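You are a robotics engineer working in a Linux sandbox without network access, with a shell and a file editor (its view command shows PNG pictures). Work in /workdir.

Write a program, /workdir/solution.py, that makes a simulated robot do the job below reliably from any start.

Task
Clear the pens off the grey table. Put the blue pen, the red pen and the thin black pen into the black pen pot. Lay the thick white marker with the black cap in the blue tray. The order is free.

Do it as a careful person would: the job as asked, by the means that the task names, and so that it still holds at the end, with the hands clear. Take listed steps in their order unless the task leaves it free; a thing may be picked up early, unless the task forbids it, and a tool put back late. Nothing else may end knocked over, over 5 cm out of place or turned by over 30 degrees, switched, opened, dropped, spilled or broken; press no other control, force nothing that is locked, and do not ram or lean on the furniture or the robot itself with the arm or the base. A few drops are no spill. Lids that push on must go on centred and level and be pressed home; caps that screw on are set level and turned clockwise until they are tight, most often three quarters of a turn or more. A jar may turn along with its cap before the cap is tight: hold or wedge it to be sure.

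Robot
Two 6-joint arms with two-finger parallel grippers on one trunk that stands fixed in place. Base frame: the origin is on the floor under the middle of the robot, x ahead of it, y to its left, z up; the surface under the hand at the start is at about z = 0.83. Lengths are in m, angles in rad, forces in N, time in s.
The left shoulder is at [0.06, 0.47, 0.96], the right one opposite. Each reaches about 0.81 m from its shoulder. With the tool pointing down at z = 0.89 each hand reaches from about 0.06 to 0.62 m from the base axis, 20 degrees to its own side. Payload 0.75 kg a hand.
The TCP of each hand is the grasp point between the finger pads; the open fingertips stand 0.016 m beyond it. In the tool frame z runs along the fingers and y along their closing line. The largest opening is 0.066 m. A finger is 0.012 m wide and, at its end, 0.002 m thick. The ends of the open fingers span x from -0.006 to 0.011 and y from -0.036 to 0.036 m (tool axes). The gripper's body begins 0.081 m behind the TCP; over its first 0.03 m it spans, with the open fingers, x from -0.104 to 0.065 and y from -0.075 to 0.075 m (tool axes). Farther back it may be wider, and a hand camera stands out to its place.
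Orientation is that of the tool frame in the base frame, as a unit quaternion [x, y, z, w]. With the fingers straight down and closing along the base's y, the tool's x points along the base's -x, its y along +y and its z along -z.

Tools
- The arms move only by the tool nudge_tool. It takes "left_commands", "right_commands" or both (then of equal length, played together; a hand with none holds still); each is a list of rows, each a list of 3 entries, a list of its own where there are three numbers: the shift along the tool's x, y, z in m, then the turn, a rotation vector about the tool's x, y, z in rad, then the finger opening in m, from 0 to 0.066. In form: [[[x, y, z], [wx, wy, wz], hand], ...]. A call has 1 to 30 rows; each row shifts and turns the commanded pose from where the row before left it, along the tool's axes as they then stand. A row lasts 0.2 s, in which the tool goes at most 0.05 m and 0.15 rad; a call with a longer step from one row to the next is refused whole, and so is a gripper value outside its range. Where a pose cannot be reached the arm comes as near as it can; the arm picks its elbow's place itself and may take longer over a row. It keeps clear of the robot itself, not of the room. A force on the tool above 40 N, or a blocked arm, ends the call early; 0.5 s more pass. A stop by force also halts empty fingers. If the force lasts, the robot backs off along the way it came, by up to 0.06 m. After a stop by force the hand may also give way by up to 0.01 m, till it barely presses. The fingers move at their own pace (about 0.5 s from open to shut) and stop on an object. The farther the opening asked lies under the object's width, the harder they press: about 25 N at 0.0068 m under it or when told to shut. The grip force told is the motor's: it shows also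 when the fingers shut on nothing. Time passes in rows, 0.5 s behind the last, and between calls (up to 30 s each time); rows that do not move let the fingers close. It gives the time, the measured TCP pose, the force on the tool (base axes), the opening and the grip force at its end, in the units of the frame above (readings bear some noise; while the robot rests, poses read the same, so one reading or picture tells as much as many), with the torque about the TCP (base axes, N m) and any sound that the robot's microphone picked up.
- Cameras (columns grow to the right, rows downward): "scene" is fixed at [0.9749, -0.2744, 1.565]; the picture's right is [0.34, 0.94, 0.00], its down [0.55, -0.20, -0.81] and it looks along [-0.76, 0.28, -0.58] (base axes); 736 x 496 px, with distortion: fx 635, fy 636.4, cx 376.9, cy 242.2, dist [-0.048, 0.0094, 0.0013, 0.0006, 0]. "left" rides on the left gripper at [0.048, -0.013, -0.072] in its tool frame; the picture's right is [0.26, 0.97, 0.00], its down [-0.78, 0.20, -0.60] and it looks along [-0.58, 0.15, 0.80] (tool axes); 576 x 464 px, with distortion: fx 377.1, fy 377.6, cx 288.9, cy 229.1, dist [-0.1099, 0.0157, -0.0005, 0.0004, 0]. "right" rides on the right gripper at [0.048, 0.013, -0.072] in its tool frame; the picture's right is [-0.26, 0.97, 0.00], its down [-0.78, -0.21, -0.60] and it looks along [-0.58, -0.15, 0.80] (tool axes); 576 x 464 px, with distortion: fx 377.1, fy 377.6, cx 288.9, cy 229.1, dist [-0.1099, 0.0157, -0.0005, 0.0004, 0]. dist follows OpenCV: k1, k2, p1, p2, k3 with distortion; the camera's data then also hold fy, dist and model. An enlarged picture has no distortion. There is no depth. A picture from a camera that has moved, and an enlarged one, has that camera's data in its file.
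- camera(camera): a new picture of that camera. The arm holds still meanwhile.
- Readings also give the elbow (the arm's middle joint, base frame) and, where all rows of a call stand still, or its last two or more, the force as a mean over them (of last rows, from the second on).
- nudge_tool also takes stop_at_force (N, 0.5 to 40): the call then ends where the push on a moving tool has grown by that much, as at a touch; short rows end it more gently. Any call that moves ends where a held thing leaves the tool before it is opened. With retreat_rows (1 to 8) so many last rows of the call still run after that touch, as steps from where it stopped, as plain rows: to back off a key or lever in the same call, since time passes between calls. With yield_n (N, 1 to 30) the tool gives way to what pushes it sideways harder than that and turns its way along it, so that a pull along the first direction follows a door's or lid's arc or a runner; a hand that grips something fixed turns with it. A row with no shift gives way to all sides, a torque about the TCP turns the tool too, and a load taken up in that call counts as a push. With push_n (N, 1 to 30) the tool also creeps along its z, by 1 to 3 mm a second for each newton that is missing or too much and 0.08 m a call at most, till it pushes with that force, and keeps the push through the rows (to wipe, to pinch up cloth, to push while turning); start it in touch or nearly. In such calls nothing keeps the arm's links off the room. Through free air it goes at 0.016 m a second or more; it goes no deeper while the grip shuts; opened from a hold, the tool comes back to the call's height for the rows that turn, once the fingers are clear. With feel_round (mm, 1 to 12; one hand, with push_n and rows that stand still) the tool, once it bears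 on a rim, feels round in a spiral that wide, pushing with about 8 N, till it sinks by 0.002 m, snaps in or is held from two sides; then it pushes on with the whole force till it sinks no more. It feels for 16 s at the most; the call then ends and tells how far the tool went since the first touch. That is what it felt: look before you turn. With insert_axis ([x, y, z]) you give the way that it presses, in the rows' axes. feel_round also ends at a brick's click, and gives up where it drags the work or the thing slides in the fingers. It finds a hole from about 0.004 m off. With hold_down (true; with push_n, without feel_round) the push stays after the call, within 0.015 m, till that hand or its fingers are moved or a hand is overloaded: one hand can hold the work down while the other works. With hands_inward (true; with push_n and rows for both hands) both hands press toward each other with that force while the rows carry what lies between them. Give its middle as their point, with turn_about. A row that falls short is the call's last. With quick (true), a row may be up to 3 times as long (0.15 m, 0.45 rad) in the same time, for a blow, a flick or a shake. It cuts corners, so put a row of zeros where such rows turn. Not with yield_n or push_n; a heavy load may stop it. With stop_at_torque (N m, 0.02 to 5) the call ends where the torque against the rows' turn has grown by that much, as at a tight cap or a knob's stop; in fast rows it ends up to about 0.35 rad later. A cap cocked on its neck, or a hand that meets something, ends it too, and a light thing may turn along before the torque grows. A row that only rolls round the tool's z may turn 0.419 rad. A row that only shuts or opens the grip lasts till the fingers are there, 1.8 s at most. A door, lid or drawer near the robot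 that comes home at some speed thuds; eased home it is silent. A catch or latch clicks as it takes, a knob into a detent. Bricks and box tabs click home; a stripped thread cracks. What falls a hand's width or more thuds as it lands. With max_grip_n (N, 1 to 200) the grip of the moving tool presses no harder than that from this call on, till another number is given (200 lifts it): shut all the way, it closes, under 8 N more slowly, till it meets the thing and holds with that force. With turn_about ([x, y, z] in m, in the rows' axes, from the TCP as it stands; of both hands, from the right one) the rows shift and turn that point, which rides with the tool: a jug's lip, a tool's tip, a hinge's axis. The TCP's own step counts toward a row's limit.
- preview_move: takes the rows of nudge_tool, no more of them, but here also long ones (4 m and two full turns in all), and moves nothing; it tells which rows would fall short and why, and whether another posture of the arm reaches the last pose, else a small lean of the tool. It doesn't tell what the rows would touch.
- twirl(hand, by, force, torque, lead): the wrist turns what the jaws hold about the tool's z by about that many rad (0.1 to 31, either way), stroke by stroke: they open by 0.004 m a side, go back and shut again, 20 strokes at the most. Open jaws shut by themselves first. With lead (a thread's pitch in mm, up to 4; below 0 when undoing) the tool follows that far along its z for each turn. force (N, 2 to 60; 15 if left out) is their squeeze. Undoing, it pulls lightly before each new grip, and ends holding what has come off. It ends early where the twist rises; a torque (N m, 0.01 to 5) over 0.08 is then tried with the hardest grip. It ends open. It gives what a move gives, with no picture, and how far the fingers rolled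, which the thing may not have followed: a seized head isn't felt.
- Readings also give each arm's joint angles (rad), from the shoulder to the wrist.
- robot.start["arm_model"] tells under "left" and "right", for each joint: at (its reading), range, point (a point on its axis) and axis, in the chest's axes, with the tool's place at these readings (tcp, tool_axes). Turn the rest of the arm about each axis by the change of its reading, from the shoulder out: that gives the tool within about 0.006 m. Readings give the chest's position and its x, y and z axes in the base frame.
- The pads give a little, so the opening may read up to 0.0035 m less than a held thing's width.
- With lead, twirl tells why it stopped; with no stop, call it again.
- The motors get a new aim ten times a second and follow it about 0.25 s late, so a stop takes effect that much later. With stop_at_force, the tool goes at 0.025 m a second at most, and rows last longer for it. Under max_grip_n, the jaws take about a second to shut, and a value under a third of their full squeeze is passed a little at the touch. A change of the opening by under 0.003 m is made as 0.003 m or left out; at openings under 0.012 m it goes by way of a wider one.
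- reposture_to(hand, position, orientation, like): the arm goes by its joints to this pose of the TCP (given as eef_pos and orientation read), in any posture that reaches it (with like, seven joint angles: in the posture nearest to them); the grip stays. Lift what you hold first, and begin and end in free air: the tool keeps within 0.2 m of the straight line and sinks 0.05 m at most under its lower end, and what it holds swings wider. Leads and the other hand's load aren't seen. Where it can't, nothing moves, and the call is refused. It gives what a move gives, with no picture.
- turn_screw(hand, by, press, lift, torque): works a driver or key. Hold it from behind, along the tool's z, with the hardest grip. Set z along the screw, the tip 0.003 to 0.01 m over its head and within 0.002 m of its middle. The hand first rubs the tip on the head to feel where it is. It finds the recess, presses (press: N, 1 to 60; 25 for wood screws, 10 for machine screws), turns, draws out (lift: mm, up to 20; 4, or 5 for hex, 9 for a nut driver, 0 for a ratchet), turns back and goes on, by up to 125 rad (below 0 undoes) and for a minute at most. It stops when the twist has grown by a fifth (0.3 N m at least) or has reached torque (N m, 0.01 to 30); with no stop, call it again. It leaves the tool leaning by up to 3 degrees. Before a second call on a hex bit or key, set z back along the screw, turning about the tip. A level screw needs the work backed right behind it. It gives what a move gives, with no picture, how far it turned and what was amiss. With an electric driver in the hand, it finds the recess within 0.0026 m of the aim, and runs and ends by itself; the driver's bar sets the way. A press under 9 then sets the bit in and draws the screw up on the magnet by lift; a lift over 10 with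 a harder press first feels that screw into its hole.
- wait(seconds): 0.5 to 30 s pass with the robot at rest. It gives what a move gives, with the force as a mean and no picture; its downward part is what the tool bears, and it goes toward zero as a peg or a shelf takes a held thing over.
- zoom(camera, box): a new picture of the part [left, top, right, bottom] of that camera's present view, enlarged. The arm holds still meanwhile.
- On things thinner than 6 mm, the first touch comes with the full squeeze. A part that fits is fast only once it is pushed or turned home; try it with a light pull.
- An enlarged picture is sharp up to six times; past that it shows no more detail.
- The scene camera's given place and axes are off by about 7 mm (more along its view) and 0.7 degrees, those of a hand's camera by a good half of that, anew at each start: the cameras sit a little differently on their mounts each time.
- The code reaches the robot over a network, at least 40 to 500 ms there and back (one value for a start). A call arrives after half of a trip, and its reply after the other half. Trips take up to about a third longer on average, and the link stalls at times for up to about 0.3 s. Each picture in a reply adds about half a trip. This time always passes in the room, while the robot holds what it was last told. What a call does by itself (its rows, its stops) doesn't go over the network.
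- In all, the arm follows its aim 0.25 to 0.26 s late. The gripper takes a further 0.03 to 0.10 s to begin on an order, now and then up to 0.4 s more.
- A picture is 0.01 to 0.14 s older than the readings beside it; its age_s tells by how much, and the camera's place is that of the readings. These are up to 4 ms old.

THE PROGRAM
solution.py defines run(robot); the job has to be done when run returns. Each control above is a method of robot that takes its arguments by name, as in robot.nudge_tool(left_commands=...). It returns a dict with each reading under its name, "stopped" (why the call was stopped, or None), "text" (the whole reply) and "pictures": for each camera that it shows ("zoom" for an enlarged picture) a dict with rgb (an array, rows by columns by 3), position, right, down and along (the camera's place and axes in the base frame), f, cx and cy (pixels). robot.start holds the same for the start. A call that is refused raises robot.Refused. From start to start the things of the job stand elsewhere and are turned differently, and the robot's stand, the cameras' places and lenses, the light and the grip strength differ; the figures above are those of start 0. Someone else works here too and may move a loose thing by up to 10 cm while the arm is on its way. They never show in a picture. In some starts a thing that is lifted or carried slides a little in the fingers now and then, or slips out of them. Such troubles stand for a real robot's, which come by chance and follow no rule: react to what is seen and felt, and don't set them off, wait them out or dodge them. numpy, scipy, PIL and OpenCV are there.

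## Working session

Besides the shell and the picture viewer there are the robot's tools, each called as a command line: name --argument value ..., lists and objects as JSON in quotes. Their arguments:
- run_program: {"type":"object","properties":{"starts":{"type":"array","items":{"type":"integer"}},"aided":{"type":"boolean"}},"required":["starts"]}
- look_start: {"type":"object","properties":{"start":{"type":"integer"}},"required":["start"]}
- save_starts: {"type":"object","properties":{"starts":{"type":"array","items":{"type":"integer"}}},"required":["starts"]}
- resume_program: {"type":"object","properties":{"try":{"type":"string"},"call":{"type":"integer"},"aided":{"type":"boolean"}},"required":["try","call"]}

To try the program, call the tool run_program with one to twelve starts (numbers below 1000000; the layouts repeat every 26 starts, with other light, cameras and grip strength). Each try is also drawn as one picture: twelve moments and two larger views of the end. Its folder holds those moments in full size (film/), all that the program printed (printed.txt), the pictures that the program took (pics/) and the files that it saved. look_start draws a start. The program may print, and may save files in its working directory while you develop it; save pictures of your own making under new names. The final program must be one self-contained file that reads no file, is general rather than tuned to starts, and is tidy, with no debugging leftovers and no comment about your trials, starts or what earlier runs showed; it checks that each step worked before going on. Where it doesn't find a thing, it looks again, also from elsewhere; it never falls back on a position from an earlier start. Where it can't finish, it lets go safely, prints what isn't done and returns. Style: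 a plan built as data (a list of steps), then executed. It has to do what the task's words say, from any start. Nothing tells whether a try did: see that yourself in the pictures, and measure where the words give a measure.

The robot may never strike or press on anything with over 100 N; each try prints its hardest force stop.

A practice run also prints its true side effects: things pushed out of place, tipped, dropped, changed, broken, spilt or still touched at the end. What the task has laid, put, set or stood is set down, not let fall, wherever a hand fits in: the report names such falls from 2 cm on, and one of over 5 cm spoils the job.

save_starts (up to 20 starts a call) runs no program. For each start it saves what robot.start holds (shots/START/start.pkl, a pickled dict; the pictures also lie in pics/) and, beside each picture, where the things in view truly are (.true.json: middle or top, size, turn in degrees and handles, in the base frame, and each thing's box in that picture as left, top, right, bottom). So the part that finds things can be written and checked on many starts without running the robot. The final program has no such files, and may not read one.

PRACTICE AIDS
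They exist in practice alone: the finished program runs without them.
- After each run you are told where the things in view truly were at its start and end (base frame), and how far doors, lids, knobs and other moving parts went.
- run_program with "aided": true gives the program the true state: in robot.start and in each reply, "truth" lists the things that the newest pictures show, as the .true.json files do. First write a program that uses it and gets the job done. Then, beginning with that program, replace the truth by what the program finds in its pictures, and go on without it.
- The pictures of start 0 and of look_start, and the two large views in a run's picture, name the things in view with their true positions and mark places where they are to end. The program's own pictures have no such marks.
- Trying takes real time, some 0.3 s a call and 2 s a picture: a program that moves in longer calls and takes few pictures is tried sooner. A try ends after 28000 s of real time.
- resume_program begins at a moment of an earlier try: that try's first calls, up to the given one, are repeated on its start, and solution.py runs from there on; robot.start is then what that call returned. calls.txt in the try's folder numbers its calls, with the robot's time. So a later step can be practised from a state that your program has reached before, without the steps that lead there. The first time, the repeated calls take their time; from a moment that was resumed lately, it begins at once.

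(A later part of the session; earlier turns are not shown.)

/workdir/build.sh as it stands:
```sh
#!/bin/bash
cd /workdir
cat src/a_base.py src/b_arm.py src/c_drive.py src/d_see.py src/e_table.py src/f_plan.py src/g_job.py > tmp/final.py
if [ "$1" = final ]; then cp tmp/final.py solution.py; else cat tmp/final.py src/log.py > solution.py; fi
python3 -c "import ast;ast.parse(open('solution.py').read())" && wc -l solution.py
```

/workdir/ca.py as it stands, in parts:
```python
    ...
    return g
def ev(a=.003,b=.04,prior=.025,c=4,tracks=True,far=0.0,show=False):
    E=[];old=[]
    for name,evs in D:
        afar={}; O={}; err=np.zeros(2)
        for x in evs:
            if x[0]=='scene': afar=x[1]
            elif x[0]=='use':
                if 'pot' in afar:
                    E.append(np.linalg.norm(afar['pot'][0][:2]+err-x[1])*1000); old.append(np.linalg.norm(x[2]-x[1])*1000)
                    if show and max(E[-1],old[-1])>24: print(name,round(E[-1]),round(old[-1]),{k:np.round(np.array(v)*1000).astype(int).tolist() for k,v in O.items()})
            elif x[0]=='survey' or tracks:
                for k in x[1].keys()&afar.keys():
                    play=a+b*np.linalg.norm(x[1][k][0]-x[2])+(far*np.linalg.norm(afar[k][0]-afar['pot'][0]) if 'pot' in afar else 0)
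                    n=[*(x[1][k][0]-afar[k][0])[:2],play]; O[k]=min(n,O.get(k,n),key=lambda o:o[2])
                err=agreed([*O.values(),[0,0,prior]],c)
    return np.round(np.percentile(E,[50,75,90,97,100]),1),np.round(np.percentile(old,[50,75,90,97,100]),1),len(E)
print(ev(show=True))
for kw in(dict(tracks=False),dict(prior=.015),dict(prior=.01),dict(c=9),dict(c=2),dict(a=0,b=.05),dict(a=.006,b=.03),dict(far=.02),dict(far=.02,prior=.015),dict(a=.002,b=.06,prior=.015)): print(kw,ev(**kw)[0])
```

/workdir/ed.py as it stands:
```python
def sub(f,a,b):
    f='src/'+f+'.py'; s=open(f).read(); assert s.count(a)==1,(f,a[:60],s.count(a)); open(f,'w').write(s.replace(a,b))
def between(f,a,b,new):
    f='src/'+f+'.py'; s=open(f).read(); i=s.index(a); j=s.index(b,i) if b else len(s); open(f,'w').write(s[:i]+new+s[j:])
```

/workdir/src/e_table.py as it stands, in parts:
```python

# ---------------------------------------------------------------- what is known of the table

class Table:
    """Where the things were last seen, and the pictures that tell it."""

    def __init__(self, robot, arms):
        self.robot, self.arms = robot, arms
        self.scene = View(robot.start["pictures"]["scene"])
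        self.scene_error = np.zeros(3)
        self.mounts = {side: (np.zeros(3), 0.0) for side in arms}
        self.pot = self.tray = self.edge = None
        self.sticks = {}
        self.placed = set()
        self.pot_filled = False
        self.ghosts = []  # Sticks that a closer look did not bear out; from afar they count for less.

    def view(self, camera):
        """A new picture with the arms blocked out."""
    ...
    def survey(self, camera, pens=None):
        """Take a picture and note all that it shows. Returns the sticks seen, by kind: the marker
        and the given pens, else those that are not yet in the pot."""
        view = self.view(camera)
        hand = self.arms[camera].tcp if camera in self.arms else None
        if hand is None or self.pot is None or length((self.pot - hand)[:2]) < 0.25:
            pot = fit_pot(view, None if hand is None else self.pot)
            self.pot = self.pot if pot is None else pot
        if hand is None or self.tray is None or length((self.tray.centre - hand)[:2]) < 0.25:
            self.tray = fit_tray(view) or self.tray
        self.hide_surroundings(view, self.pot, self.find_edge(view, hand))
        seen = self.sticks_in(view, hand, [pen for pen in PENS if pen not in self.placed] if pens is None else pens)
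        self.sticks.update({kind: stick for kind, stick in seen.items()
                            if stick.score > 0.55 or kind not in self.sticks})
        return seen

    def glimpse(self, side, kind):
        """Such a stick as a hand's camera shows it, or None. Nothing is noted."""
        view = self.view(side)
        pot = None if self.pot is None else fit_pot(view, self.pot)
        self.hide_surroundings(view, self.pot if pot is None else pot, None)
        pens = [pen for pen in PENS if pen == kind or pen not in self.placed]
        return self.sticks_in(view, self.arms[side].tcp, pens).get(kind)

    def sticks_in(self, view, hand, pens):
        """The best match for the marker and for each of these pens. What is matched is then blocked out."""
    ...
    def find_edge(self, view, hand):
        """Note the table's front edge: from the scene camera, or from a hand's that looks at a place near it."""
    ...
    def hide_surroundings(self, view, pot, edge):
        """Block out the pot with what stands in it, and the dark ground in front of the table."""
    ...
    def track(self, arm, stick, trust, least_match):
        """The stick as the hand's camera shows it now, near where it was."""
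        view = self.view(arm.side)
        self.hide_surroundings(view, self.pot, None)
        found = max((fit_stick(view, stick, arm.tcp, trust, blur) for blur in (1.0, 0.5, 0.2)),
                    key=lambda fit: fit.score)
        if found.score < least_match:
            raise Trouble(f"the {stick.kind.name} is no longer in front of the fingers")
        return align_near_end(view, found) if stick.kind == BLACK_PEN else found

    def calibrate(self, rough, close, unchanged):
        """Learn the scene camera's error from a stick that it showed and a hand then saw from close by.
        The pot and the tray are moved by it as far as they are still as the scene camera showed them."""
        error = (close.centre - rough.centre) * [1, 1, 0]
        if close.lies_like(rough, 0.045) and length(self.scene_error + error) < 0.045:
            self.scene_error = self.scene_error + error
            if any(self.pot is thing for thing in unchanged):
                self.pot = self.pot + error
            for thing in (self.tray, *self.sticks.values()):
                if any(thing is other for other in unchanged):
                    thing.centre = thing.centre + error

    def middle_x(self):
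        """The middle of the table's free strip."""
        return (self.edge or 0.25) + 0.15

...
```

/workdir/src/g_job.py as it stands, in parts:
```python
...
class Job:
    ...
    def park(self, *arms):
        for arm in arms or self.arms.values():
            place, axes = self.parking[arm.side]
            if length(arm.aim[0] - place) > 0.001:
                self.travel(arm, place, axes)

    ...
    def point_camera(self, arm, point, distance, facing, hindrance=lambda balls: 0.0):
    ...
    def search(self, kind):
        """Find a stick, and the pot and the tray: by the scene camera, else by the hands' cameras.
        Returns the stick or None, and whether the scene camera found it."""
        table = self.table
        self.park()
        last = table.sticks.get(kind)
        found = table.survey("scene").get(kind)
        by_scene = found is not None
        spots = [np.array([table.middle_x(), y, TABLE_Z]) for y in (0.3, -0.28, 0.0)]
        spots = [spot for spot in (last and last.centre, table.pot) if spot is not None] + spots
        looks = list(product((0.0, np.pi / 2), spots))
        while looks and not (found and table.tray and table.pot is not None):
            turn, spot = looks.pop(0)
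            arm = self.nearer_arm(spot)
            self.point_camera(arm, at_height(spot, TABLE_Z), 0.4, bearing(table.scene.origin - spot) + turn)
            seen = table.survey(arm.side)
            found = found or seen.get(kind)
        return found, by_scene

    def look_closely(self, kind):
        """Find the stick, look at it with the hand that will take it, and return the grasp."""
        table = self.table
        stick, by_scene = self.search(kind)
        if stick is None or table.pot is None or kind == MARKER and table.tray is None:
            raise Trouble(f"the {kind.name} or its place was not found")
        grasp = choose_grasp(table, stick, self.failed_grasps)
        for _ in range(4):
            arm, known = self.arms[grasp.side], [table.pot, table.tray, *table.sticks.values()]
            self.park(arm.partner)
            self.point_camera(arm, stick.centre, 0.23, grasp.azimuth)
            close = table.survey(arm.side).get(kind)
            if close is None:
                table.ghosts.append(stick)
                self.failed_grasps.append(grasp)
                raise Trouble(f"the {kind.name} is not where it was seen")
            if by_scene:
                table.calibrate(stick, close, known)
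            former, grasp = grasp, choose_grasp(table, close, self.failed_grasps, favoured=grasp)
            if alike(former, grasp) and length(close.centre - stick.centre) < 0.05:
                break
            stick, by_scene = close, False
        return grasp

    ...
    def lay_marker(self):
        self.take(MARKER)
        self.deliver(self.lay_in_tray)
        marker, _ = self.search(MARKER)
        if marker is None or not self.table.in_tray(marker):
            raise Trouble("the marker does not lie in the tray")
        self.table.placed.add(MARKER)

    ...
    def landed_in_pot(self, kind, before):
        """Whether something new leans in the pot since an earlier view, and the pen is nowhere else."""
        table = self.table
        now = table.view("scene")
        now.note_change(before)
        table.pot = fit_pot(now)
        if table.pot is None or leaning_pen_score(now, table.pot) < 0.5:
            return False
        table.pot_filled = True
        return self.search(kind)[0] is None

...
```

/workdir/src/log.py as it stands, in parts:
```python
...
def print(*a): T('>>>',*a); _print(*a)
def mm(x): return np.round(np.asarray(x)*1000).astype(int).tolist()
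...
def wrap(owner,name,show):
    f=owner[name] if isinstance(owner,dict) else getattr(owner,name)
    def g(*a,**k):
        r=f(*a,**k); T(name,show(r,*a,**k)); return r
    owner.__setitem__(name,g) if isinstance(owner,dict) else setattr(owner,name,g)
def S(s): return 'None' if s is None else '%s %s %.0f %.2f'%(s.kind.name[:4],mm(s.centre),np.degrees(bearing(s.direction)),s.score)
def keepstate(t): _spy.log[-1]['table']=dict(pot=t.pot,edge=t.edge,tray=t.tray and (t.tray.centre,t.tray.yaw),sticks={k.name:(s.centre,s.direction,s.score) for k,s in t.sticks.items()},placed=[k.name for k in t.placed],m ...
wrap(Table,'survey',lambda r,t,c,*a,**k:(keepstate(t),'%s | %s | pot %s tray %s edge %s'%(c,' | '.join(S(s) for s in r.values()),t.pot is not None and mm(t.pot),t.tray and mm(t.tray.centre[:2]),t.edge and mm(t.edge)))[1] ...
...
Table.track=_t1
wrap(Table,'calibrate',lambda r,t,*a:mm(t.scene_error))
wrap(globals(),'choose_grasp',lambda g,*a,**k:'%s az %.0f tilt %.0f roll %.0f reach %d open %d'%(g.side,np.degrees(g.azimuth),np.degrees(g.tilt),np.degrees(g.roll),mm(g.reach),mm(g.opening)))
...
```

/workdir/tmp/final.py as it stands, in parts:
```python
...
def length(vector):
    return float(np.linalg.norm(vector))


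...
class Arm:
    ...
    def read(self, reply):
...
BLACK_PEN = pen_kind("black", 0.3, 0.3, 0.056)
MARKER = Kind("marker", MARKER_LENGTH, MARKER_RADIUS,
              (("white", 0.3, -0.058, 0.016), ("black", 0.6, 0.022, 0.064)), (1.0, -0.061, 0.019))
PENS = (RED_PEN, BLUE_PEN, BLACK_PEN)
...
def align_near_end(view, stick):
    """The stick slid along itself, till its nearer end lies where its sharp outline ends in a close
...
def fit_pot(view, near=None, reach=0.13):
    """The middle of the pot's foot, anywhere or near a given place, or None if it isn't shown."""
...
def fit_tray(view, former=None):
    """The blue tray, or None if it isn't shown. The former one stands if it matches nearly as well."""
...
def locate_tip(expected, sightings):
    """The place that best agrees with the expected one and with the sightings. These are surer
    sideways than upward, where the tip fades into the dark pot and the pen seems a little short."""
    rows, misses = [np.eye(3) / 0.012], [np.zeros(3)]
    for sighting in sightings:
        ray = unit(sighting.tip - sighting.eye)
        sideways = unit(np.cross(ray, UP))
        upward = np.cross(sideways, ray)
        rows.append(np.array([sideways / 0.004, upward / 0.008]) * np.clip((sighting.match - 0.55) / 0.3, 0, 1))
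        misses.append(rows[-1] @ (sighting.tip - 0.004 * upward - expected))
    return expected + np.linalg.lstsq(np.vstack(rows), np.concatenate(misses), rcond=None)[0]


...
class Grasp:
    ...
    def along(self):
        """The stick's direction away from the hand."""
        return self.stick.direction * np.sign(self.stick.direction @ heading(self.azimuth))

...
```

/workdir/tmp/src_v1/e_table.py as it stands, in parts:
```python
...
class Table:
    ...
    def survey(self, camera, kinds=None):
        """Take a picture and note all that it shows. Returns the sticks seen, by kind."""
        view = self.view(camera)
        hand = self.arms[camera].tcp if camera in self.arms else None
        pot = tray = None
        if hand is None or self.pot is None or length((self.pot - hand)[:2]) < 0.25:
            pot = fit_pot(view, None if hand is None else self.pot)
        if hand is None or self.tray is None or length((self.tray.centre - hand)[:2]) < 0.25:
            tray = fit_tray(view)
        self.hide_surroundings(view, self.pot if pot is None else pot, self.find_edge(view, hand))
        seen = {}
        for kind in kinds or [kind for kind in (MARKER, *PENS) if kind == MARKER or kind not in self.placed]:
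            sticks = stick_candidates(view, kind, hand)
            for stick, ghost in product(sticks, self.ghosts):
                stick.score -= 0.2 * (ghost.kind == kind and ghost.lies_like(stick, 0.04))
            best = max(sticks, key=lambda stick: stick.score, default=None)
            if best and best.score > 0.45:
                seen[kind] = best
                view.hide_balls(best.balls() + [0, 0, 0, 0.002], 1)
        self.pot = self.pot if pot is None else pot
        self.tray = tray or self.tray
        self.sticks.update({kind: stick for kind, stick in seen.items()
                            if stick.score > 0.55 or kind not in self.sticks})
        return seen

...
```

```bash
cd /workdir && python3 - <<'E'
from ed import *
sub('d_see','''    """The place that best agrees with the expected one and with the sightings. These are surer
    sideways than upward, where the tip fades into the dark pot and the pen seems a little short."""
    rows, misses = [np.eye(3) / 0.012], [np.zeros(3)]
''','''    """The place that best agrees with the expected one, which is surest in height, and with the sightings.
    These are surer sideways than upward, where the tip fades into the dark pot and the pen seems short."""
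    rows, misses = [np.eye(3) / [0.025, 0.025, 0.008]], [np.zeros(3)]
''')
sub('e_table','''# ---------------------------------------------------------------- what is known of the table

''','''# ---------------------------------------------------------------- what is known of the table

def consensus(measures):
    """The offset that most of the measures, each (offset, play), agree on. Outliers count for little."""
    offsets, plays = map(np.array, zip(*measures))

    def weights(guess):
        return 1 / (plays ** 2 + np.sum((offsets - guess) ** 2, axis=1) / 3)

    best = max(offsets, key=lambda guess: np.log(weights(guess)).sum())
    for _ in range(8):
        best = np.average(offsets, 0, weights(best))
    return best


''')
sub('e_table','''        self.scene_error = np.zeros(3)
''','''        self.scene_error = np.zeros(3)
        self.from_afar = {}  # The places of the things in the scene camera's last survey.
        self.measures = {}  # The scene camera's error as each thing has shown it, with its play.
''')
between('e_table','''        if hand is None or self.pot is None or length((self.pot - hand)[:2]) < 0.25:''','''    def glimpse(''','''        pot = tray = None
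        if hand is None or self.pot is None or length((self.pot - hand)[:2]) < 0.25:
            pot = fit_pot(view, None if hand is None else self.pot)
        if hand is None or self.tray is None or length((self.tray.centre - hand)[:2]) < 0.25:
            tray = fit_tray(view)
        self.hide_surroundings(view, self.pot if pot is None else pot, self.find_edge(view, hand))
        seen = self.sticks_in(view, hand, [pen for pen in PENS if pen not in self.placed] if pens is None else pens)
        sure = {kind: stick for kind, stick in seen.items() if stick.score > 0.55}
        places = {"pot": pot, "tray": tray and tray.centre, **{kind: stick.centre for kind, stick in sure.items()}}
        places = {thing: place for thing, place in places.items() if place is not None}
        if hand is None:
            self.from_afar = places
        else:
            self.calibrate(places, view.origin)
        self.pot, self.tray = places.get("pot", self.pot), tray or self.tray
        self.sticks = {**seen, **self.sticks, **sure}
        return seen

''')
between('e_table','''    def calibrate(self, rough''','''    def middle_x(''','''    def calibrate(self, places, eye):
        """Learn the scene camera's error from the places where a hand's camera, at the eye, sees the same
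        things. What the scene camera showed is shifted by it; its place for the pot is then the best."""
        for thing in places.keys() & self.from_afar.keys():
            measure = ((places[thing] - self.from_afar[thing] + self.scene_error) * [1, 1, 0],
                       0.004 + 0.04 * length(places[thing] - eye))
            self.measures[thing] = min(measure, self.measures.get(thing, measure), key=lambda entry: entry[1])
        error = consensus([(np.zeros(3), 0.015), *self.measures.values()])
        for thing, place in list(self.from_afar.items()):
            place += error - self.scene_error  # In place, so that the thing that holds it moves along.
            if length(places.get(thing, place) - place) > 0.06:
                del self.from_afar[thing]  # It has been moved since.
        self.scene_error, self.pot = error, self.from_afar.get("pot", self.pot)

''')
sub('e_table','''        return align_near_end(view, found) if stick.kind == BLACK_PEN else found
''','''        if stick.kind == BLACK_PEN:
            found = align_near_end(view, found)
        self.calibrate({stick.kind: found.centre}, view.origin)
        return found
''')
sub('g_job','''        """Find a stick, and the pot and the tray: by the scene camera, else by the hands' cameras.
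        Returns the stick or None, and whether the scene camera found it."""
''','''        """Find a stick, and the pot and the tray: by the scene camera, else by the hands' cameras.
        Returns the stick or None."""
''')
sub('g_job','''        by_scene = found is not None
''','')
sub('g_job','return found, by_scene','return found')
sub('g_job','stick, by_scene = self.search(kind)','stick = self.search(kind)')
sub('g_job','''            arm, known = self.arms[grasp.side], [table.pot, table.tray, *table.sticks.values()]
            self.park(arm.partner)
            self.point_camera(arm, stick.centre, 0.23, grasp.azimuth)
''','''            arm, focus = self.arms[grasp.side], stick.centre.copy()
            self.park(arm.partner)
            self.point_camera(arm, focus, 0.23, grasp.azimuth)
''')
sub('g_job','''            if by_scene:
                table.calibrate(stick, close, known)
''','')
sub('g_job','length(close.centre - stick.centre) < 0.05','length(close.centre - focus) < 0.05')
sub('g_job','stick, by_scene = close, False','stick = close')
sub('g_job','marker, _ = self.search(MARKER)','marker = self.search(MARKER)')
sub('g_job','self.search(kind)[0] is None','self.search(kind) is None')
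sub('log',"def keepstate(t): _spy.log[-1]['table']=dict(","import copy\ndef keepstate(t): _spy.log[-1]['table']=copy.deepcopy(dict(")
sub('log',"scene_error=t.scene_error)","scene_error=t.scene_error))")
sub('log',"wrap(Table,'calibrate',lambda r,t,*a:mm(t.scene_error))","wrap(Table,'calibrate',lambda r,t,*a:'%s pot %s'%(mm(t.scene_error[:2]),t.pot is not None and mm(t.pot[:2])))")
E
./build.sh; grep -n "table.pot =\|self.pot =\|table.tray =\|from_afar" src/[e-g]*.py
```

```text
1658 solution.py
src/e_table.py:24:        self.from_afar = {}  # The places of the things in the scene camera's last survey.
src/e_table.py:27:        self.pot = self.tray = self.edge = None
src/e_table.py:84:            self.from_afar = places
src/e_table.py:154:        for thing in places.keys() & self.from_afar.keys():
src/e_table.py:155:            measure = ((places[thing] - self.from_afar[thing] + self.scene_error) * [1, 1, 0],
src/e_table.py:159:        for thing, place in list(self.from_afar.items()):
src/e_table.py:162:                del self.from_afar[thing]  # It has been moved since.
src/e_table.py:163:        self.scene_error, self.pot = error, self.from_afar.get("pot", self.pot)
src/g_job.py:213:        from_afar = fit_tray(table.view("scene"))
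src/g_job.py:214:        table.tray = fit_tray(table.view(arm.side)) or from_afar or table.tray
src/g_job.py:217:        now = fit_tray(table.view("scene"), former=from_afar)
src/g_job.py:218:        if now and from_afar and length(now.centre - from_afar.centre) > 0.02:
src/g_job.py:219:            table.tray = now
src/g_job.py:235:            self.table.pot = None  # It has to be seen anew.
src/g_job.py:245:        table.pot = fit_pot(now)
src/g_job.py:264:            table.pot = at_height(shown[-1][2], TABLE_Z)
src/g_job.py:276:            table.pot = table.pot + np.mean(shifts, 0)
```

```bash
cd /workdir && python3 - <<'E'
s=open('ca.py').read()
s=s.replace("far=0.0,show=False","far=0.0,show=False,n0=1").replace("[*O.values(),[0,0,prior]]","[*O.values()]+[[0,0,prior]]*n0")
s=s[:s.index("print(ev(show=True))")]+'''
for kw in(dict(prior=.015),dict(prior=.015,n0=2),dict(prior=.02,n0=2),dict(prior=.018,n0=2)): print(kw,ev(a=.004,c=3,**kw)[0])
n=0
for name,evs in D:
    afar={}; M=[]
    for x in evs:
        if x[0]=='scene': afar=x[1]
        elif x[0]!='use':
            M+=[(x[0],k,(x[1][k][0]-afar[k][0])[:2]*1000,np.linalg.norm(x[1][k][0]-x[2])*1000,(x[1][k][1]-afar[k][1]+90)%180-90) for k in x[1].keys()&afar.keys()]
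    med=np.median([m[2] for m in M],0); n+=len(M)
    for m in M:
        if np.linalg.norm(m[2]-med)>38 and m[3]<300: print(name,m[0],m[1],np.round(m[2]-med),round(m[3]),m[4])
print(n)
'''
open('ca.py','w').write(s)
E
python3 ca.py
```

```text
{'prior': 0.015} [ 5.5  8.6 10.7 13.8 16.5]
{'prior': 0.015, 'n0': 2} [ 5.1  8.  10.9 14.3 15.7]
{'prior': 0.02, 'n0': 2} [ 5.6  8.4 10.5 13.8 16.4]
{'prior': 0.018, 'n0': 2} [ 5.4  8.4 10.5 14.  16.2]
021_start125 track blac [-4. 53.] 224 3.0
021_start125 track blac [ 6. 69.] 152 4.0
021_start125 track blac [ 7. 68.] 137 4.0
022_start130 survey blac [  51. -372.] 296 89.0
956
```

run_program --starts '[143,144,147,148,154,155,156,157,158,159]' --aided true

```text
start 143: the program ran to its end; ended at 384 s after 235 calls; force stops 0; side effects: none; picture: runs/024_start143/film.png
truly, at the start (base frame, m): pen middle [0.327, 0.347, 0.835], turned -146.0 degrees; pen pot middle [0.263, 0.005, 0.878], turned 13.0 degrees; pen middle [0.289, 0.202, 0.835], turned -82.0 degrees; pen middle [0.365, -0.197, 0.835], turned -61.0 degrees; marker pen middle [0.237, -0.131, 0.839], turned -131.0 degrees; blue tray top [0.288, -0.406, 0.832], turned 88.0 degrees; sponge middle [0.52, -0.49, 0.846]; blue tray middle [0.288, -0.406, 0.841], turned 88.0 degrees; hex key middle [0.525, -0.58, 0.832], turned -10.0 degrees; belt switch middle [0.54, -0.685, 0.9], turned to 0.0 degrees (shut 0.0, open 60.0); belt speed dial middle [0.54, -0.75, 0.9], turned to 0.0 degrees (shut 0.0, open 120.0); blank pink-grip toothbrush middle [0.572, 0.121, 0.843], turned 0.0 degrees; blank orange-grip toothbrush middle [0.575, 0.083, 0.843], turned -1.0 degrees; grey tray middle [0.575, 0.14, 0.841], turned -90.0 degrees; blank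 green-grip toothbrush middle [0.577, 0.159, 0.843], turned 0.0 degrees; blank toothbrush middle [0.572, 0.197, 0.843], turned -1.0 degrees
truly, at the end (base frame, m): pen middle [0.249, -0.001, 0.894], turned 144.0 degrees; pen pot middle [0.263, 0.005, 0.878], turned 13.0 degrees; pen middle [0.282, -0.005, 0.901], turned 159.0 degrees; pen middle [0.269, 0.007, 0.892], turned 173.0 degrees; marker pen middle [0.288, -0.412, 0.843], turned 174.0 degrees; blue tray top [0.288, -0.406, 0.832], turned 88.0 degrees; blue tray middle [0.288, -0.406, 0.841], turned 88.0 degrees; sponge middle [0.52, -0.49, 0.846]; belt switch middle [0.54, -0.685, 0.9], turned to 0.0 degrees (shut 0.0, open 60.0); hex key middle [0.525, -0.58, 0.832], turned -10.0 degrees; belt speed dial middle [0.54, -0.75, 0.9], turned to 0.0 degrees (shut 0.0, open 120.0)
truly, parts that move: belt switch turns from 0 (shut) to 60 (open) degrees: 0 at the start, 0 to 0 on the way, 0 at the end; belt speed dial turns from 0 (shut) to 120 (open) degrees: 0 at the start, 0 to 0 on the way, 0 at the end; lamp switch turns from 0 (shut) to 60 (open) degrees: 60 at the start, 60 to 60 on the way, 60 at the end
Could not put the red pen into the pen pot: the red pen is no longer in front of the fingers.
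Done.
calls 236 time 383.8

start 144: the program ran to its end; ended at 838 s after 342 calls; force stops 0; side effects: none; picture: runs/024_start144/film.png
truly, at the start (base frame, m): pen middle [0.466, 0.249, 0.835], turned -91.0 degrees; pen pot middle [0.293, 0.062, 0.878], turned -180.0 degrees; pen middle [0.374, 0.208, 0.835], turned 88.0 degrees; pen middle [0.44, -0.154, 0.835], turned 139.0 degrees; marker pen middle [0.304, -0.077, 0.839], turned -88.0 degrees; blue tray top [0.36, -0.435, 0.832], turned 41.0 degrees; blue tray middle [0.36, -0.435, 0.841], turned 41.0 degrees; blank pink-grip toothbrush middle [0.622, 0.071, 0.843], turned 0.0 degrees; blank orange-grip toothbrush middle [0.625, 0.033, 0.843], turned -1.0 degrees; blank green-grip toothbrush middle [0.627, 0.109, 0.843], turned 0.0 degrees; blank toothbrush middle [0.622, 0.147, 0.843], turned -1.0 degrees; grey tray middle [0.625, 0.09, 0.841], turned -90.0 degrees
truly, at the end (base frame, m): pen middle [0.298, 0.049, 0.894], turned -172.0 degrees; pen pot middle [0.29, 0.06, 0.878], turned -179.0 degrees; pen middle [0.3, 0.068, 0.893], turned -7.0 degrees; pen middle [0.287, 0.052, 0.892], turned -131.0 degrees; marker pen middle [0.359, -0.449, 0.843], turned -51.0 degrees; blue tray top [0.36, -0.435, 0.832], turned 41.0 degrees; blue tray middle [0.36, -0.435, 0.841], turned 41.0 degrees
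truly, parts that move: belt switch turns from 0 (shut) to 60 (open) degrees: 0 at the start, 0 to 0 on the way, 0 at the end
Could not put the black pen into the pen pot: the pot is not where it was.
Could not put the black pen into the pen pot: the black pen or its place was not found.
Could not put the black pen into the pen pot: the black pen or its place was not found.
Could not put the black pen into the pen pot: the black pen or its place was not found.
Could not put the black pen into the pen pot: the black pen or its place was not found.
Could not put the black pen into the pen pot: the black pen or its place was not found.
Not done: put the black pen into the pen pot.
calls 343 time 837.4

start 147: the program ran to its end; ended at 458 s after 312 calls; force stops 0; side effects: none; picture: runs/024_start147/film.png
truly, at the start (base frame, m): pen middle [0.26, 0.139, 0.835], turned 119.0 degrees; pen pot middle [0.406, 0.029, 0.878], turned -171.0 degrees; pen middle [0.431, 0.266, 0.835], turned -162.0 degrees; pen middle [0.233, -0.155, 0.835], turned -93.0 degrees; marker pen middle [0.369, -0.172, 0.839], turned -80.0 degrees; blue tray top [0.341, -0.398, 0.832], turned 6.0 degrees; blue tray middle [0.341, -0.398, 0.841], turned 6.0 degrees; blank pink-grip toothbrush middle [0.572, 0.071, 0.843], turned 0.0 degrees; blank toothbrush middle [0.572, 0.147, 0.843], turned -1.0 degrees; blank green-grip toothbrush middle [0.577, 0.109, 0.843], turned 0.0 degrees; grey tray middle [0.575, 0.09, 0.841], turned -90.0 degrees; blank orange-grip toothbrush middle [0.575, 0.033, 0.843], turned -1.0 degrees
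truly, at the end (base frame, m): pen middle [0.421, 0.041, 0.894], turned -70.0 degrees; pen pot middle [0.409, 0.029, 0.878], turned -169.0 degrees; pen middle [0.417, 0.027, 0.893], turned -34.0 degrees; pen middle [0.424, 0.008, 0.902], turned -18.0 degrees; marker pen middle [0.34, -0.401, 0.844], turned 96.0 degrees; blue tray top [0.335, -0.397, 0.832], turned 6.0 degrees; blue tray middle [0.335, -0.397, 0.841], turned 6.0 degrees; sponge middle [0.52, -0.54, 0.846]; hex key middle [0.525, -0.63, 0.832], turned -10.0 degrees; belt switch middle [0.54, -0.735, 0.9], turned to 0.0 degrees (shut 0.0, open 60.0)
truly, parts that move: belt switch turns from 0 (shut) to 60 (open) degrees: 0 at the start, 0 to 0 on the way, 0 at the end; belt speed dial turns from 0 (shut) to 120 (open) degrees: 0 at the start, 0 to 0 on the way, 0 at the end; lamp switch turns from 0 (shut) to 60 (open) degrees: 60 at the start, 60 to 60 on the way, 60 at the end
Could not lay the marker in the blue tray: the marker is no longer in front of the fingers.
Could not put the red pen into the pen pot: the left arm was halted: stopped in row 4 (left hand): the held thing left the tool; the commanded pose is now the measured one.
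Could not lay the marker in the blue tray: the marker does not lie in the tray.
Done.
calls 313 time 457.6

start 148: the program ran to its end; ended at 328 s after 235 calls; force stops 0; side effects: none; picture: runs/024_start148/film.png
truly, at the start (base frame, m): pen middle [0.447, 0.344, 0.835], turned 150.0 degrees; pen pot middle [0.444, 0.047, 0.878], turned 29.0 degrees; pen middle [0.516, 0.247, 0.835], turned 5.0 degrees; pen middle [0.445, -0.112, 0.835], turned -82.0 degrees; marker pen middle [0.38, -0.096, 0.839], turned 87.0 degrees; blue tray top [0.488, -0.311, 0.832], turned -103.0 degrees; blue tray middle [0.488, -0.311, 0.841], turned -103.0 degrees
truly, at the end (base frame, m): pen middle [0.442, 0.037, 0.893], turned -8.0 degrees; pen pot middle [0.435, 0.043, 0.878], turned 22.0 degrees; pen middle [0.449, 0.022, 0.903], turned 115.0 degrees; pen middle [0.425, 0.046, 0.893], turned -162.0 degrees; marker pen middle [0.486, -0.308, 0.843], turned -16.0 degrees; blue tray top [0.488, -0.311, 0.832], turned -103.0 degrees; blue tray middle [0.488, -0.311, 0.841], turned -103.0 degrees
Done.
calls 236 time 327.5

start 154: the program ran to its end; ended at 332 s after 236 calls; force stops 0; side effects: none; picture: runs/024_start154/film.png
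truly, at the start (base frame, m): pen middle [0.292, 0.333, 0.835], turned -69.0 degrees; pen pot middle [0.398, 0.029, 0.878], turned 18.0 degrees; pen middle [0.302, 0.14, 0.835], turned 156.0 degrees; pen middle [0.503, -0.145, 0.835], turned 6.0 degrees; marker pen middle [0.29, 0.013, 0.839], turned -102.0 degrees; blue tray top [0.352, -0.332, 0.832], turned -66.0 degrees; blue tray middle [0.352, -0.332, 0.841], turned -66.0 degrees; blank toothbrush middle [0.622, 0.197, 0.843], turned -1.0 degrees; blank pink-grip toothbrush middle [0.622, 0.121, 0.843], turned 0.0 degrees; blank green-grip toothbrush middle [0.627, 0.159, 0.843], turned 0.0 degrees; grey tray middle [0.625, 0.14, 0.841], turned -90.0 degrees; blank orange-grip toothbrush middle [0.625, 0.083, 0.843], turned -1.0 degrees
truly, at the end (base frame, m): pen middle [0.401, 0.017, 0.893], turned -177.0 degrees; pen pot middle [0.392, 0.027, 0.878], turned 14.0 degrees; pen middle [0.407, 0.029, 0.898], turned 21.0 degrees; pen middle [0.383, 0.031, 0.893], turned 25.0 degrees; marker pen middle [0.341, -0.34, 0.843], turned -151.0 degrees; blue tray top [0.352, -0.332, 0.832], turned -66.0 degrees; blue tray middle [0.352, -0.332, 0.841], turned -66.0 degrees; sponge middle [0.57, -0.49, 0.846]; belt switch middle [0.59, -0.685, 0.9], turned to 0.0 degrees (shut 0.0, open 60.0); hex key middle [0.575, -0.58, 0.832], turned -10.0 degrees
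truly, parts that move: belt switch turns from 0 (shut) to 60 (open) degrees: 0 at the start, 0 to 0 on the way, 0 at the end; belt speed dial turns from 0 (shut) to 120 (open) degrees: 0 at the start, 0 to 0 on the way, 0 at the end
Could not lay the marker in the blue tray: the marker is no longer in front of the fingers.
Done.
calls 237 time 329.9

start 155: the program ran to its end; ended at 375 s after 223 calls; force stops 0; side effects: none; picture: runs/024_start155/film.png
truly, at the start (base frame, m): pen middle [0.297, 0.11, 0.835], turned -48.0 degrees; pen pot middle [0.292, -0.042, 0.878], turned 132.0 degrees; pen middle [0.389, 0.19, 0.835], turned 102.0 degrees; pen middle [0.436, -0.159, 0.835], turned 99.0 degrees; marker pen middle [0.293, -0.206, 0.839], turned 115.0 degrees; blue tray top [0.367, -0.429, 0.832], turned 60.0 degrees; blue tray middle [0.367, -0.429, 0.841], turned 60.0 degrees
truly, at the end (base frame, m): pen middle [0.301, -0.035, 0.893], turned 167.0 degrees; pen pot middle [0.293, -0.044, 0.878], turned 133.0 degrees; pen middle [0.295, -0.045, 0.896], turned -5.0 degrees; pen middle [0.302, -0.059, 0.895], turned -170.0 degrees; marker pen middle [0.361, -0.437, 0.843], turned -33.0 degrees; blue tray top [0.366, -0.429, 0.832], turned 60.0 degrees; blue tray middle [0.366, -0.429, 0.841], turned 60.0 degrees; sponge middle [0.57, -0.59, 0.846]
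Done.
calls 224 time 374.4

start 156: the program ran to its end; ended at 401 s after 212 calls; force stops 0; side effects: none; picture: runs/024_start156/film.png
truly, at the start (base frame, m): pen middle [0.224, 0.343, 0.835], turned -75.0 degrees; pen pot middle [0.263, 0.16, 0.878], turned 178.0 degrees; pen middle [0.42, 0.293, 0.835], turned 95.0 degrees; pen middle [0.394, -0.003, 0.835], turned 26.0 degrees; marker pen middle [0.371, -0.1, 0.839], turned 25.0 degrees; blue tray top [0.312, -0.311, 0.832], turned 163.0 degrees; blue tray middle [0.312, -0.311, 0.841], turned 163.0 degrees; blank pink-grip toothbrush middle [0.572, 0.171, 0.843], turned 0.0 degrees; blank toothbrush middle [0.572, 0.247, 0.843], turned -1.0 degrees; blank green-grip toothbrush middle [0.577, 0.209, 0.843], turned 0.0 degrees; grey tray middle [0.575, 0.19, 0.841], turned -90.0 degrees; blank orange-grip toothbrush middle [0.575, 0.133, 0.843], turned -1.0 degrees
truly, at the end (base frame, m): pen middle [0.273, 0.149, 0.894], turned 11.0 degrees; pen pot middle [0.262, 0.16, 0.878], turned 178.0 degrees; pen middle [0.27, 0.171, 0.894], turned 5.0 degrees; pen middle [0.269, 0.161, 0.893], turned -170.0 degrees; marker pen middle [0.314, -0.317, 0.843], turned 75.0 degrees; blue tray top [0.312, -0.311, 0.832], turned 163.0 degrees; blue tray middle [0.312, -0.311, 0.841], turned 163.0 degrees; belt switch middle [0.54, -0.635, 0.9], turned to 0.0 degrees (shut 0.0, open 60.0); sponge middle [0.52, -0.44, 0.846]; hex key middle [0.525, -0.53, 0.832], turned -10.0 degrees; belt speed dial middle [0.54, -0.7, 0.9], turned to 0.0 degrees (shut 0.0, open 120.0); lamp switch middle [0.54, -0.765, 0.9], turned to 60.0 degrees (shut 0.0, open 60.0)
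truly, parts that move: belt switch turns from 0 (shut) to 60 (open) degrees: 0 at the start, 0 to 0 on the way, 0 at the end; belt speed dial turns from 0 (shut) to 120 (open) degrees: 0 at the start, 0 to 0 on the way, 0 at the end; lamp switch turns from 0 (shut) to 60 (open) degrees: 60 at the start, 60 to 60 on the way, 60 at the end
Done.
calls 213 time 400.0

start 157: the program ran to its end; ended at 302 s after 222 calls; force stops 0; side effects: none; picture: runs/024_start157/film.png
truly, at the start (base frame, m): pen middle [0.347, 0.418, 0.835], turned 75.0 degrees; pen pot middle [0.26, 0.138, 0.878], turned 3.0 degrees; pen middle [0.421, 0.293, 0.835], turned 104.0 degrees; pen middle [0.375, -0.048, 0.835], turned 131.0 degrees; marker pen middle [0.223, -0.041, 0.839], turned -94.0 degrees; blue tray top [0.306, -0.305, 0.832], turned -85.0 degrees; blank toothbrush middle [0.572, 0.247, 0.843], turned -1.0 degrees; blank green-grip toothbrush middle [0.577, 0.209, 0.843], turned 0.0 degrees; blank pink-grip toothbrush middle [0.572, 0.171, 0.843], turned 0.0 degrees; grey tray middle [0.575, 0.19, 0.841], turned -90.0 degrees; blue tray middle [0.306, -0.305, 0.841], turned -85.0 degrees; blank orange-grip toothbrush middle [0.575, 0.133, 0.843], turned -1.0 degrees
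truly, at the end (base frame, m): pen middle [0.266, 0.141, 0.893], turned 178.0 degrees; pen pot middle [0.26, 0.138, 0.878], turned 3.0 degrees; pen middle [0.268, 0.127, 0.893], turned -4.0 degrees; pen middle [0.271, 0.151, 0.894], turned -8.0 degrees; marker pen middle [0.309, -0.3, 0.843], turned -175.0 degrees; blue tray top [0.306, -0.305, 0.832], turned -85.0 degrees; blue tray middle [0.306, -0.305, 0.841], turned -85.0 degrees; sponge middle [0.52, -0.44, 0.846]; belt switch middle [0.54, -0.635, 0.9], turned to 0.0 degrees (shut 0.0, open 60.0); hex key middle [0.525, -0.53, 0.832], turned -10.0 degrees; belt speed dial middle [0.54, -0.7, 0.9], turned to 0.0 degrees (shut 0.0, open 120.0); lamp switch middle [0.54, -0.765, 0.9], turned to 60.0 degrees (shut 0.0, open 60.0)
truly, parts that move: belt switch turns from 0 (shut) to 60 (open) degrees: 0 at the start, 0 to 0 on the way, 0 at the end; belt speed dial turns from 0 (shut) to 120 (open) degrees: 0 at the start, 0 to 0 on the way, 0 at the end; lamp switch turns from 0 (shut) to 60 (open) degrees: 60 at the start, 60 to 60 on the way, 60 at the end
Done.
calls 223 time 302.2

start 158: the program ran to its end; ended at 353 s after 215 calls; force stops 0; side effects: none; picture: runs/024_start158/film.png
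truly, at the start (base frame, m): pen middle [0.323, 0.388, 0.835], turned 33.0 degrees; pen pot middle [0.285, 0.143, 0.878], turned -150.0 degrees; pen middle [0.342, 0.243, 0.835], turned 3.0 degrees; pen middle [0.496, -0.029, 0.835], turned -23.0 degrees; marker pen middle [0.269, -0.004, 0.839], turned 1.0 degrees; blue tray top [0.309, -0.363, 0.832], turned -73.0 degrees; sponge middle [0.52, -0.44, 0.846]; belt switch middle [0.54, -0.635, 0.9], turned to 0.0 degrees (shut 0.0, open 60.0); blue tray middle [0.309, -0.363, 0.841], turned -73.0 degrees; hex key middle [0.525, -0.53, 0.832], turned -10.0 degrees; blank pink-grip toothbrush middle [0.572, 0.171, 0.843], turned 0.0 degrees; blank orange-grip toothbrush middle [0.575, 0.133, 0.843], turned -1.0 degrees; blank green-grip toothbrush middle [0.577, 0.209, 0.843], turned 0.0 degrees; grey tray middle [0.575, 0.19, 0.841], turned -90.0 degrees; blank toothbrush middle [0.572, 0.247, 0.843], turned -1.0 degrees
truly, at the end (base frame, m): pen middle [0.29, 0.152, 0.892], turned -170.0 degrees; pen pot middle [0.285, 0.143, 0.878], turned -150.0 degrees; pen middle [0.297, 0.135, 0.894], turned 25.0 degrees; pen middle [0.288, 0.143, 0.895], turned -169.0 degrees; marker pen middle [0.305, -0.364, 0.843], turned 18.0 degrees; blue tray top [0.307, -0.364, 0.832], turned -73.0 degrees; blue tray middle [0.307, -0.364, 0.841], turned -73.0 degrees; sponge middle [0.52, -0.44, 0.846]; belt switch middle [0.54, -0.635, 0.9], turned to 0.0 degrees (shut 0.0, open 60.0); hex key middle [0.525, -0.53, 0.832], turned -10.0 degrees; belt speed dial middle [0.54, -0.7, 0.9], turned to 0.0 degrees (shut 0.0, open 120.0); lamp switch middle [0.54, -0.765, 0.9], turned to 60.0 degrees (shut 0.0, open 60.0)
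truly, parts that move: belt switch turns from 0 (shut) to 60 (open) degrees: 0 at the start, 0 to 0 on the way, 0 at the end; belt speed dial turns from 0 (shut) to 120 (open) degrees: 0 at the start, 0 to 0 on the way, 0 at the end; lamp switch turns from 0 (shut) to 60 (open) degrees: 60 at the start, 60 to 60 on the way, 60 at the end
Done.
calls 216 time 352.9

start 159: the program ran to its end; ended at 350 s after 234 calls; force stops 0; side effects: none; picture: runs/024_start159/film.png
truly, at the start (base frame, m): pen middle [0.295, 0.29, 0.835], turned -88.0 degrees; pen pot middle [0.437, -0.05, 0.878], turned -1.0 degrees; pen middle [0.311, 0.095, 0.835], turned -127.0 degrees; pen middle [0.454, -0.138, 0.835], turned -21.0 degrees; marker pen middle [0.293, -0.042, 0.839], turned 137.0 degrees; blue tray top [0.48, -0.331, 0.832], turned -79.0 degrees; blank pink-grip toothbrush middle [0.572, 0.071, 0.843], turned 0.0 degrees; blank orange-grip toothbrush middle [0.575, 0.033, 0.843], turned -1.0 degrees; blank green-grip toothbrush middle [0.577, 0.109, 0.843], turned 0.0 degrees; blank toothbrush middle [0.572, 0.147, 0.843], turned -1.0 degrees; grey tray middle [0.575, 0.09, 0.841], turned -90.0 degrees; blue tray middle [0.48, -0.331, 0.841], turned -79.0 degrees
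truly, at the end (base frame, m): pen middle [0.43, -0.051, 0.892], turned -16.0 degrees; pen pot middle [0.437, -0.05, 0.878], turned -1.0 degrees; pen middle [0.451, -0.042, 0.894], turned -27.0 degrees; pen middle [0.44, -0.04, 0.895], turned -179.0 degrees; marker pen middle [0.472, -0.327, 0.843], turned 13.0 degrees; blue tray top [0.48, -0.331, 0.832], turned -79.0 degrees; sponge middle [0.52, -0.54, 0.846]; blue tray middle [0.48, -0.331, 0.841], turned -79.0 degrees; hex key middle [0.525, -0.63, 0.832], turned -10.0 degrees; belt switch middle [0.54, -0.735, 0.9], turned to 0.0 degrees (shut 0.0, open 60.0)
truly, parts that move: belt switch turns from 0 (shut) to 60 (open) degrees: 0 at the start, 0 to 0 on the way, 0 at the end
Could not put the red pen into the pen pot: the red pen is no longer in front of the fingers.
Done.
calls 235 time 349.3
```

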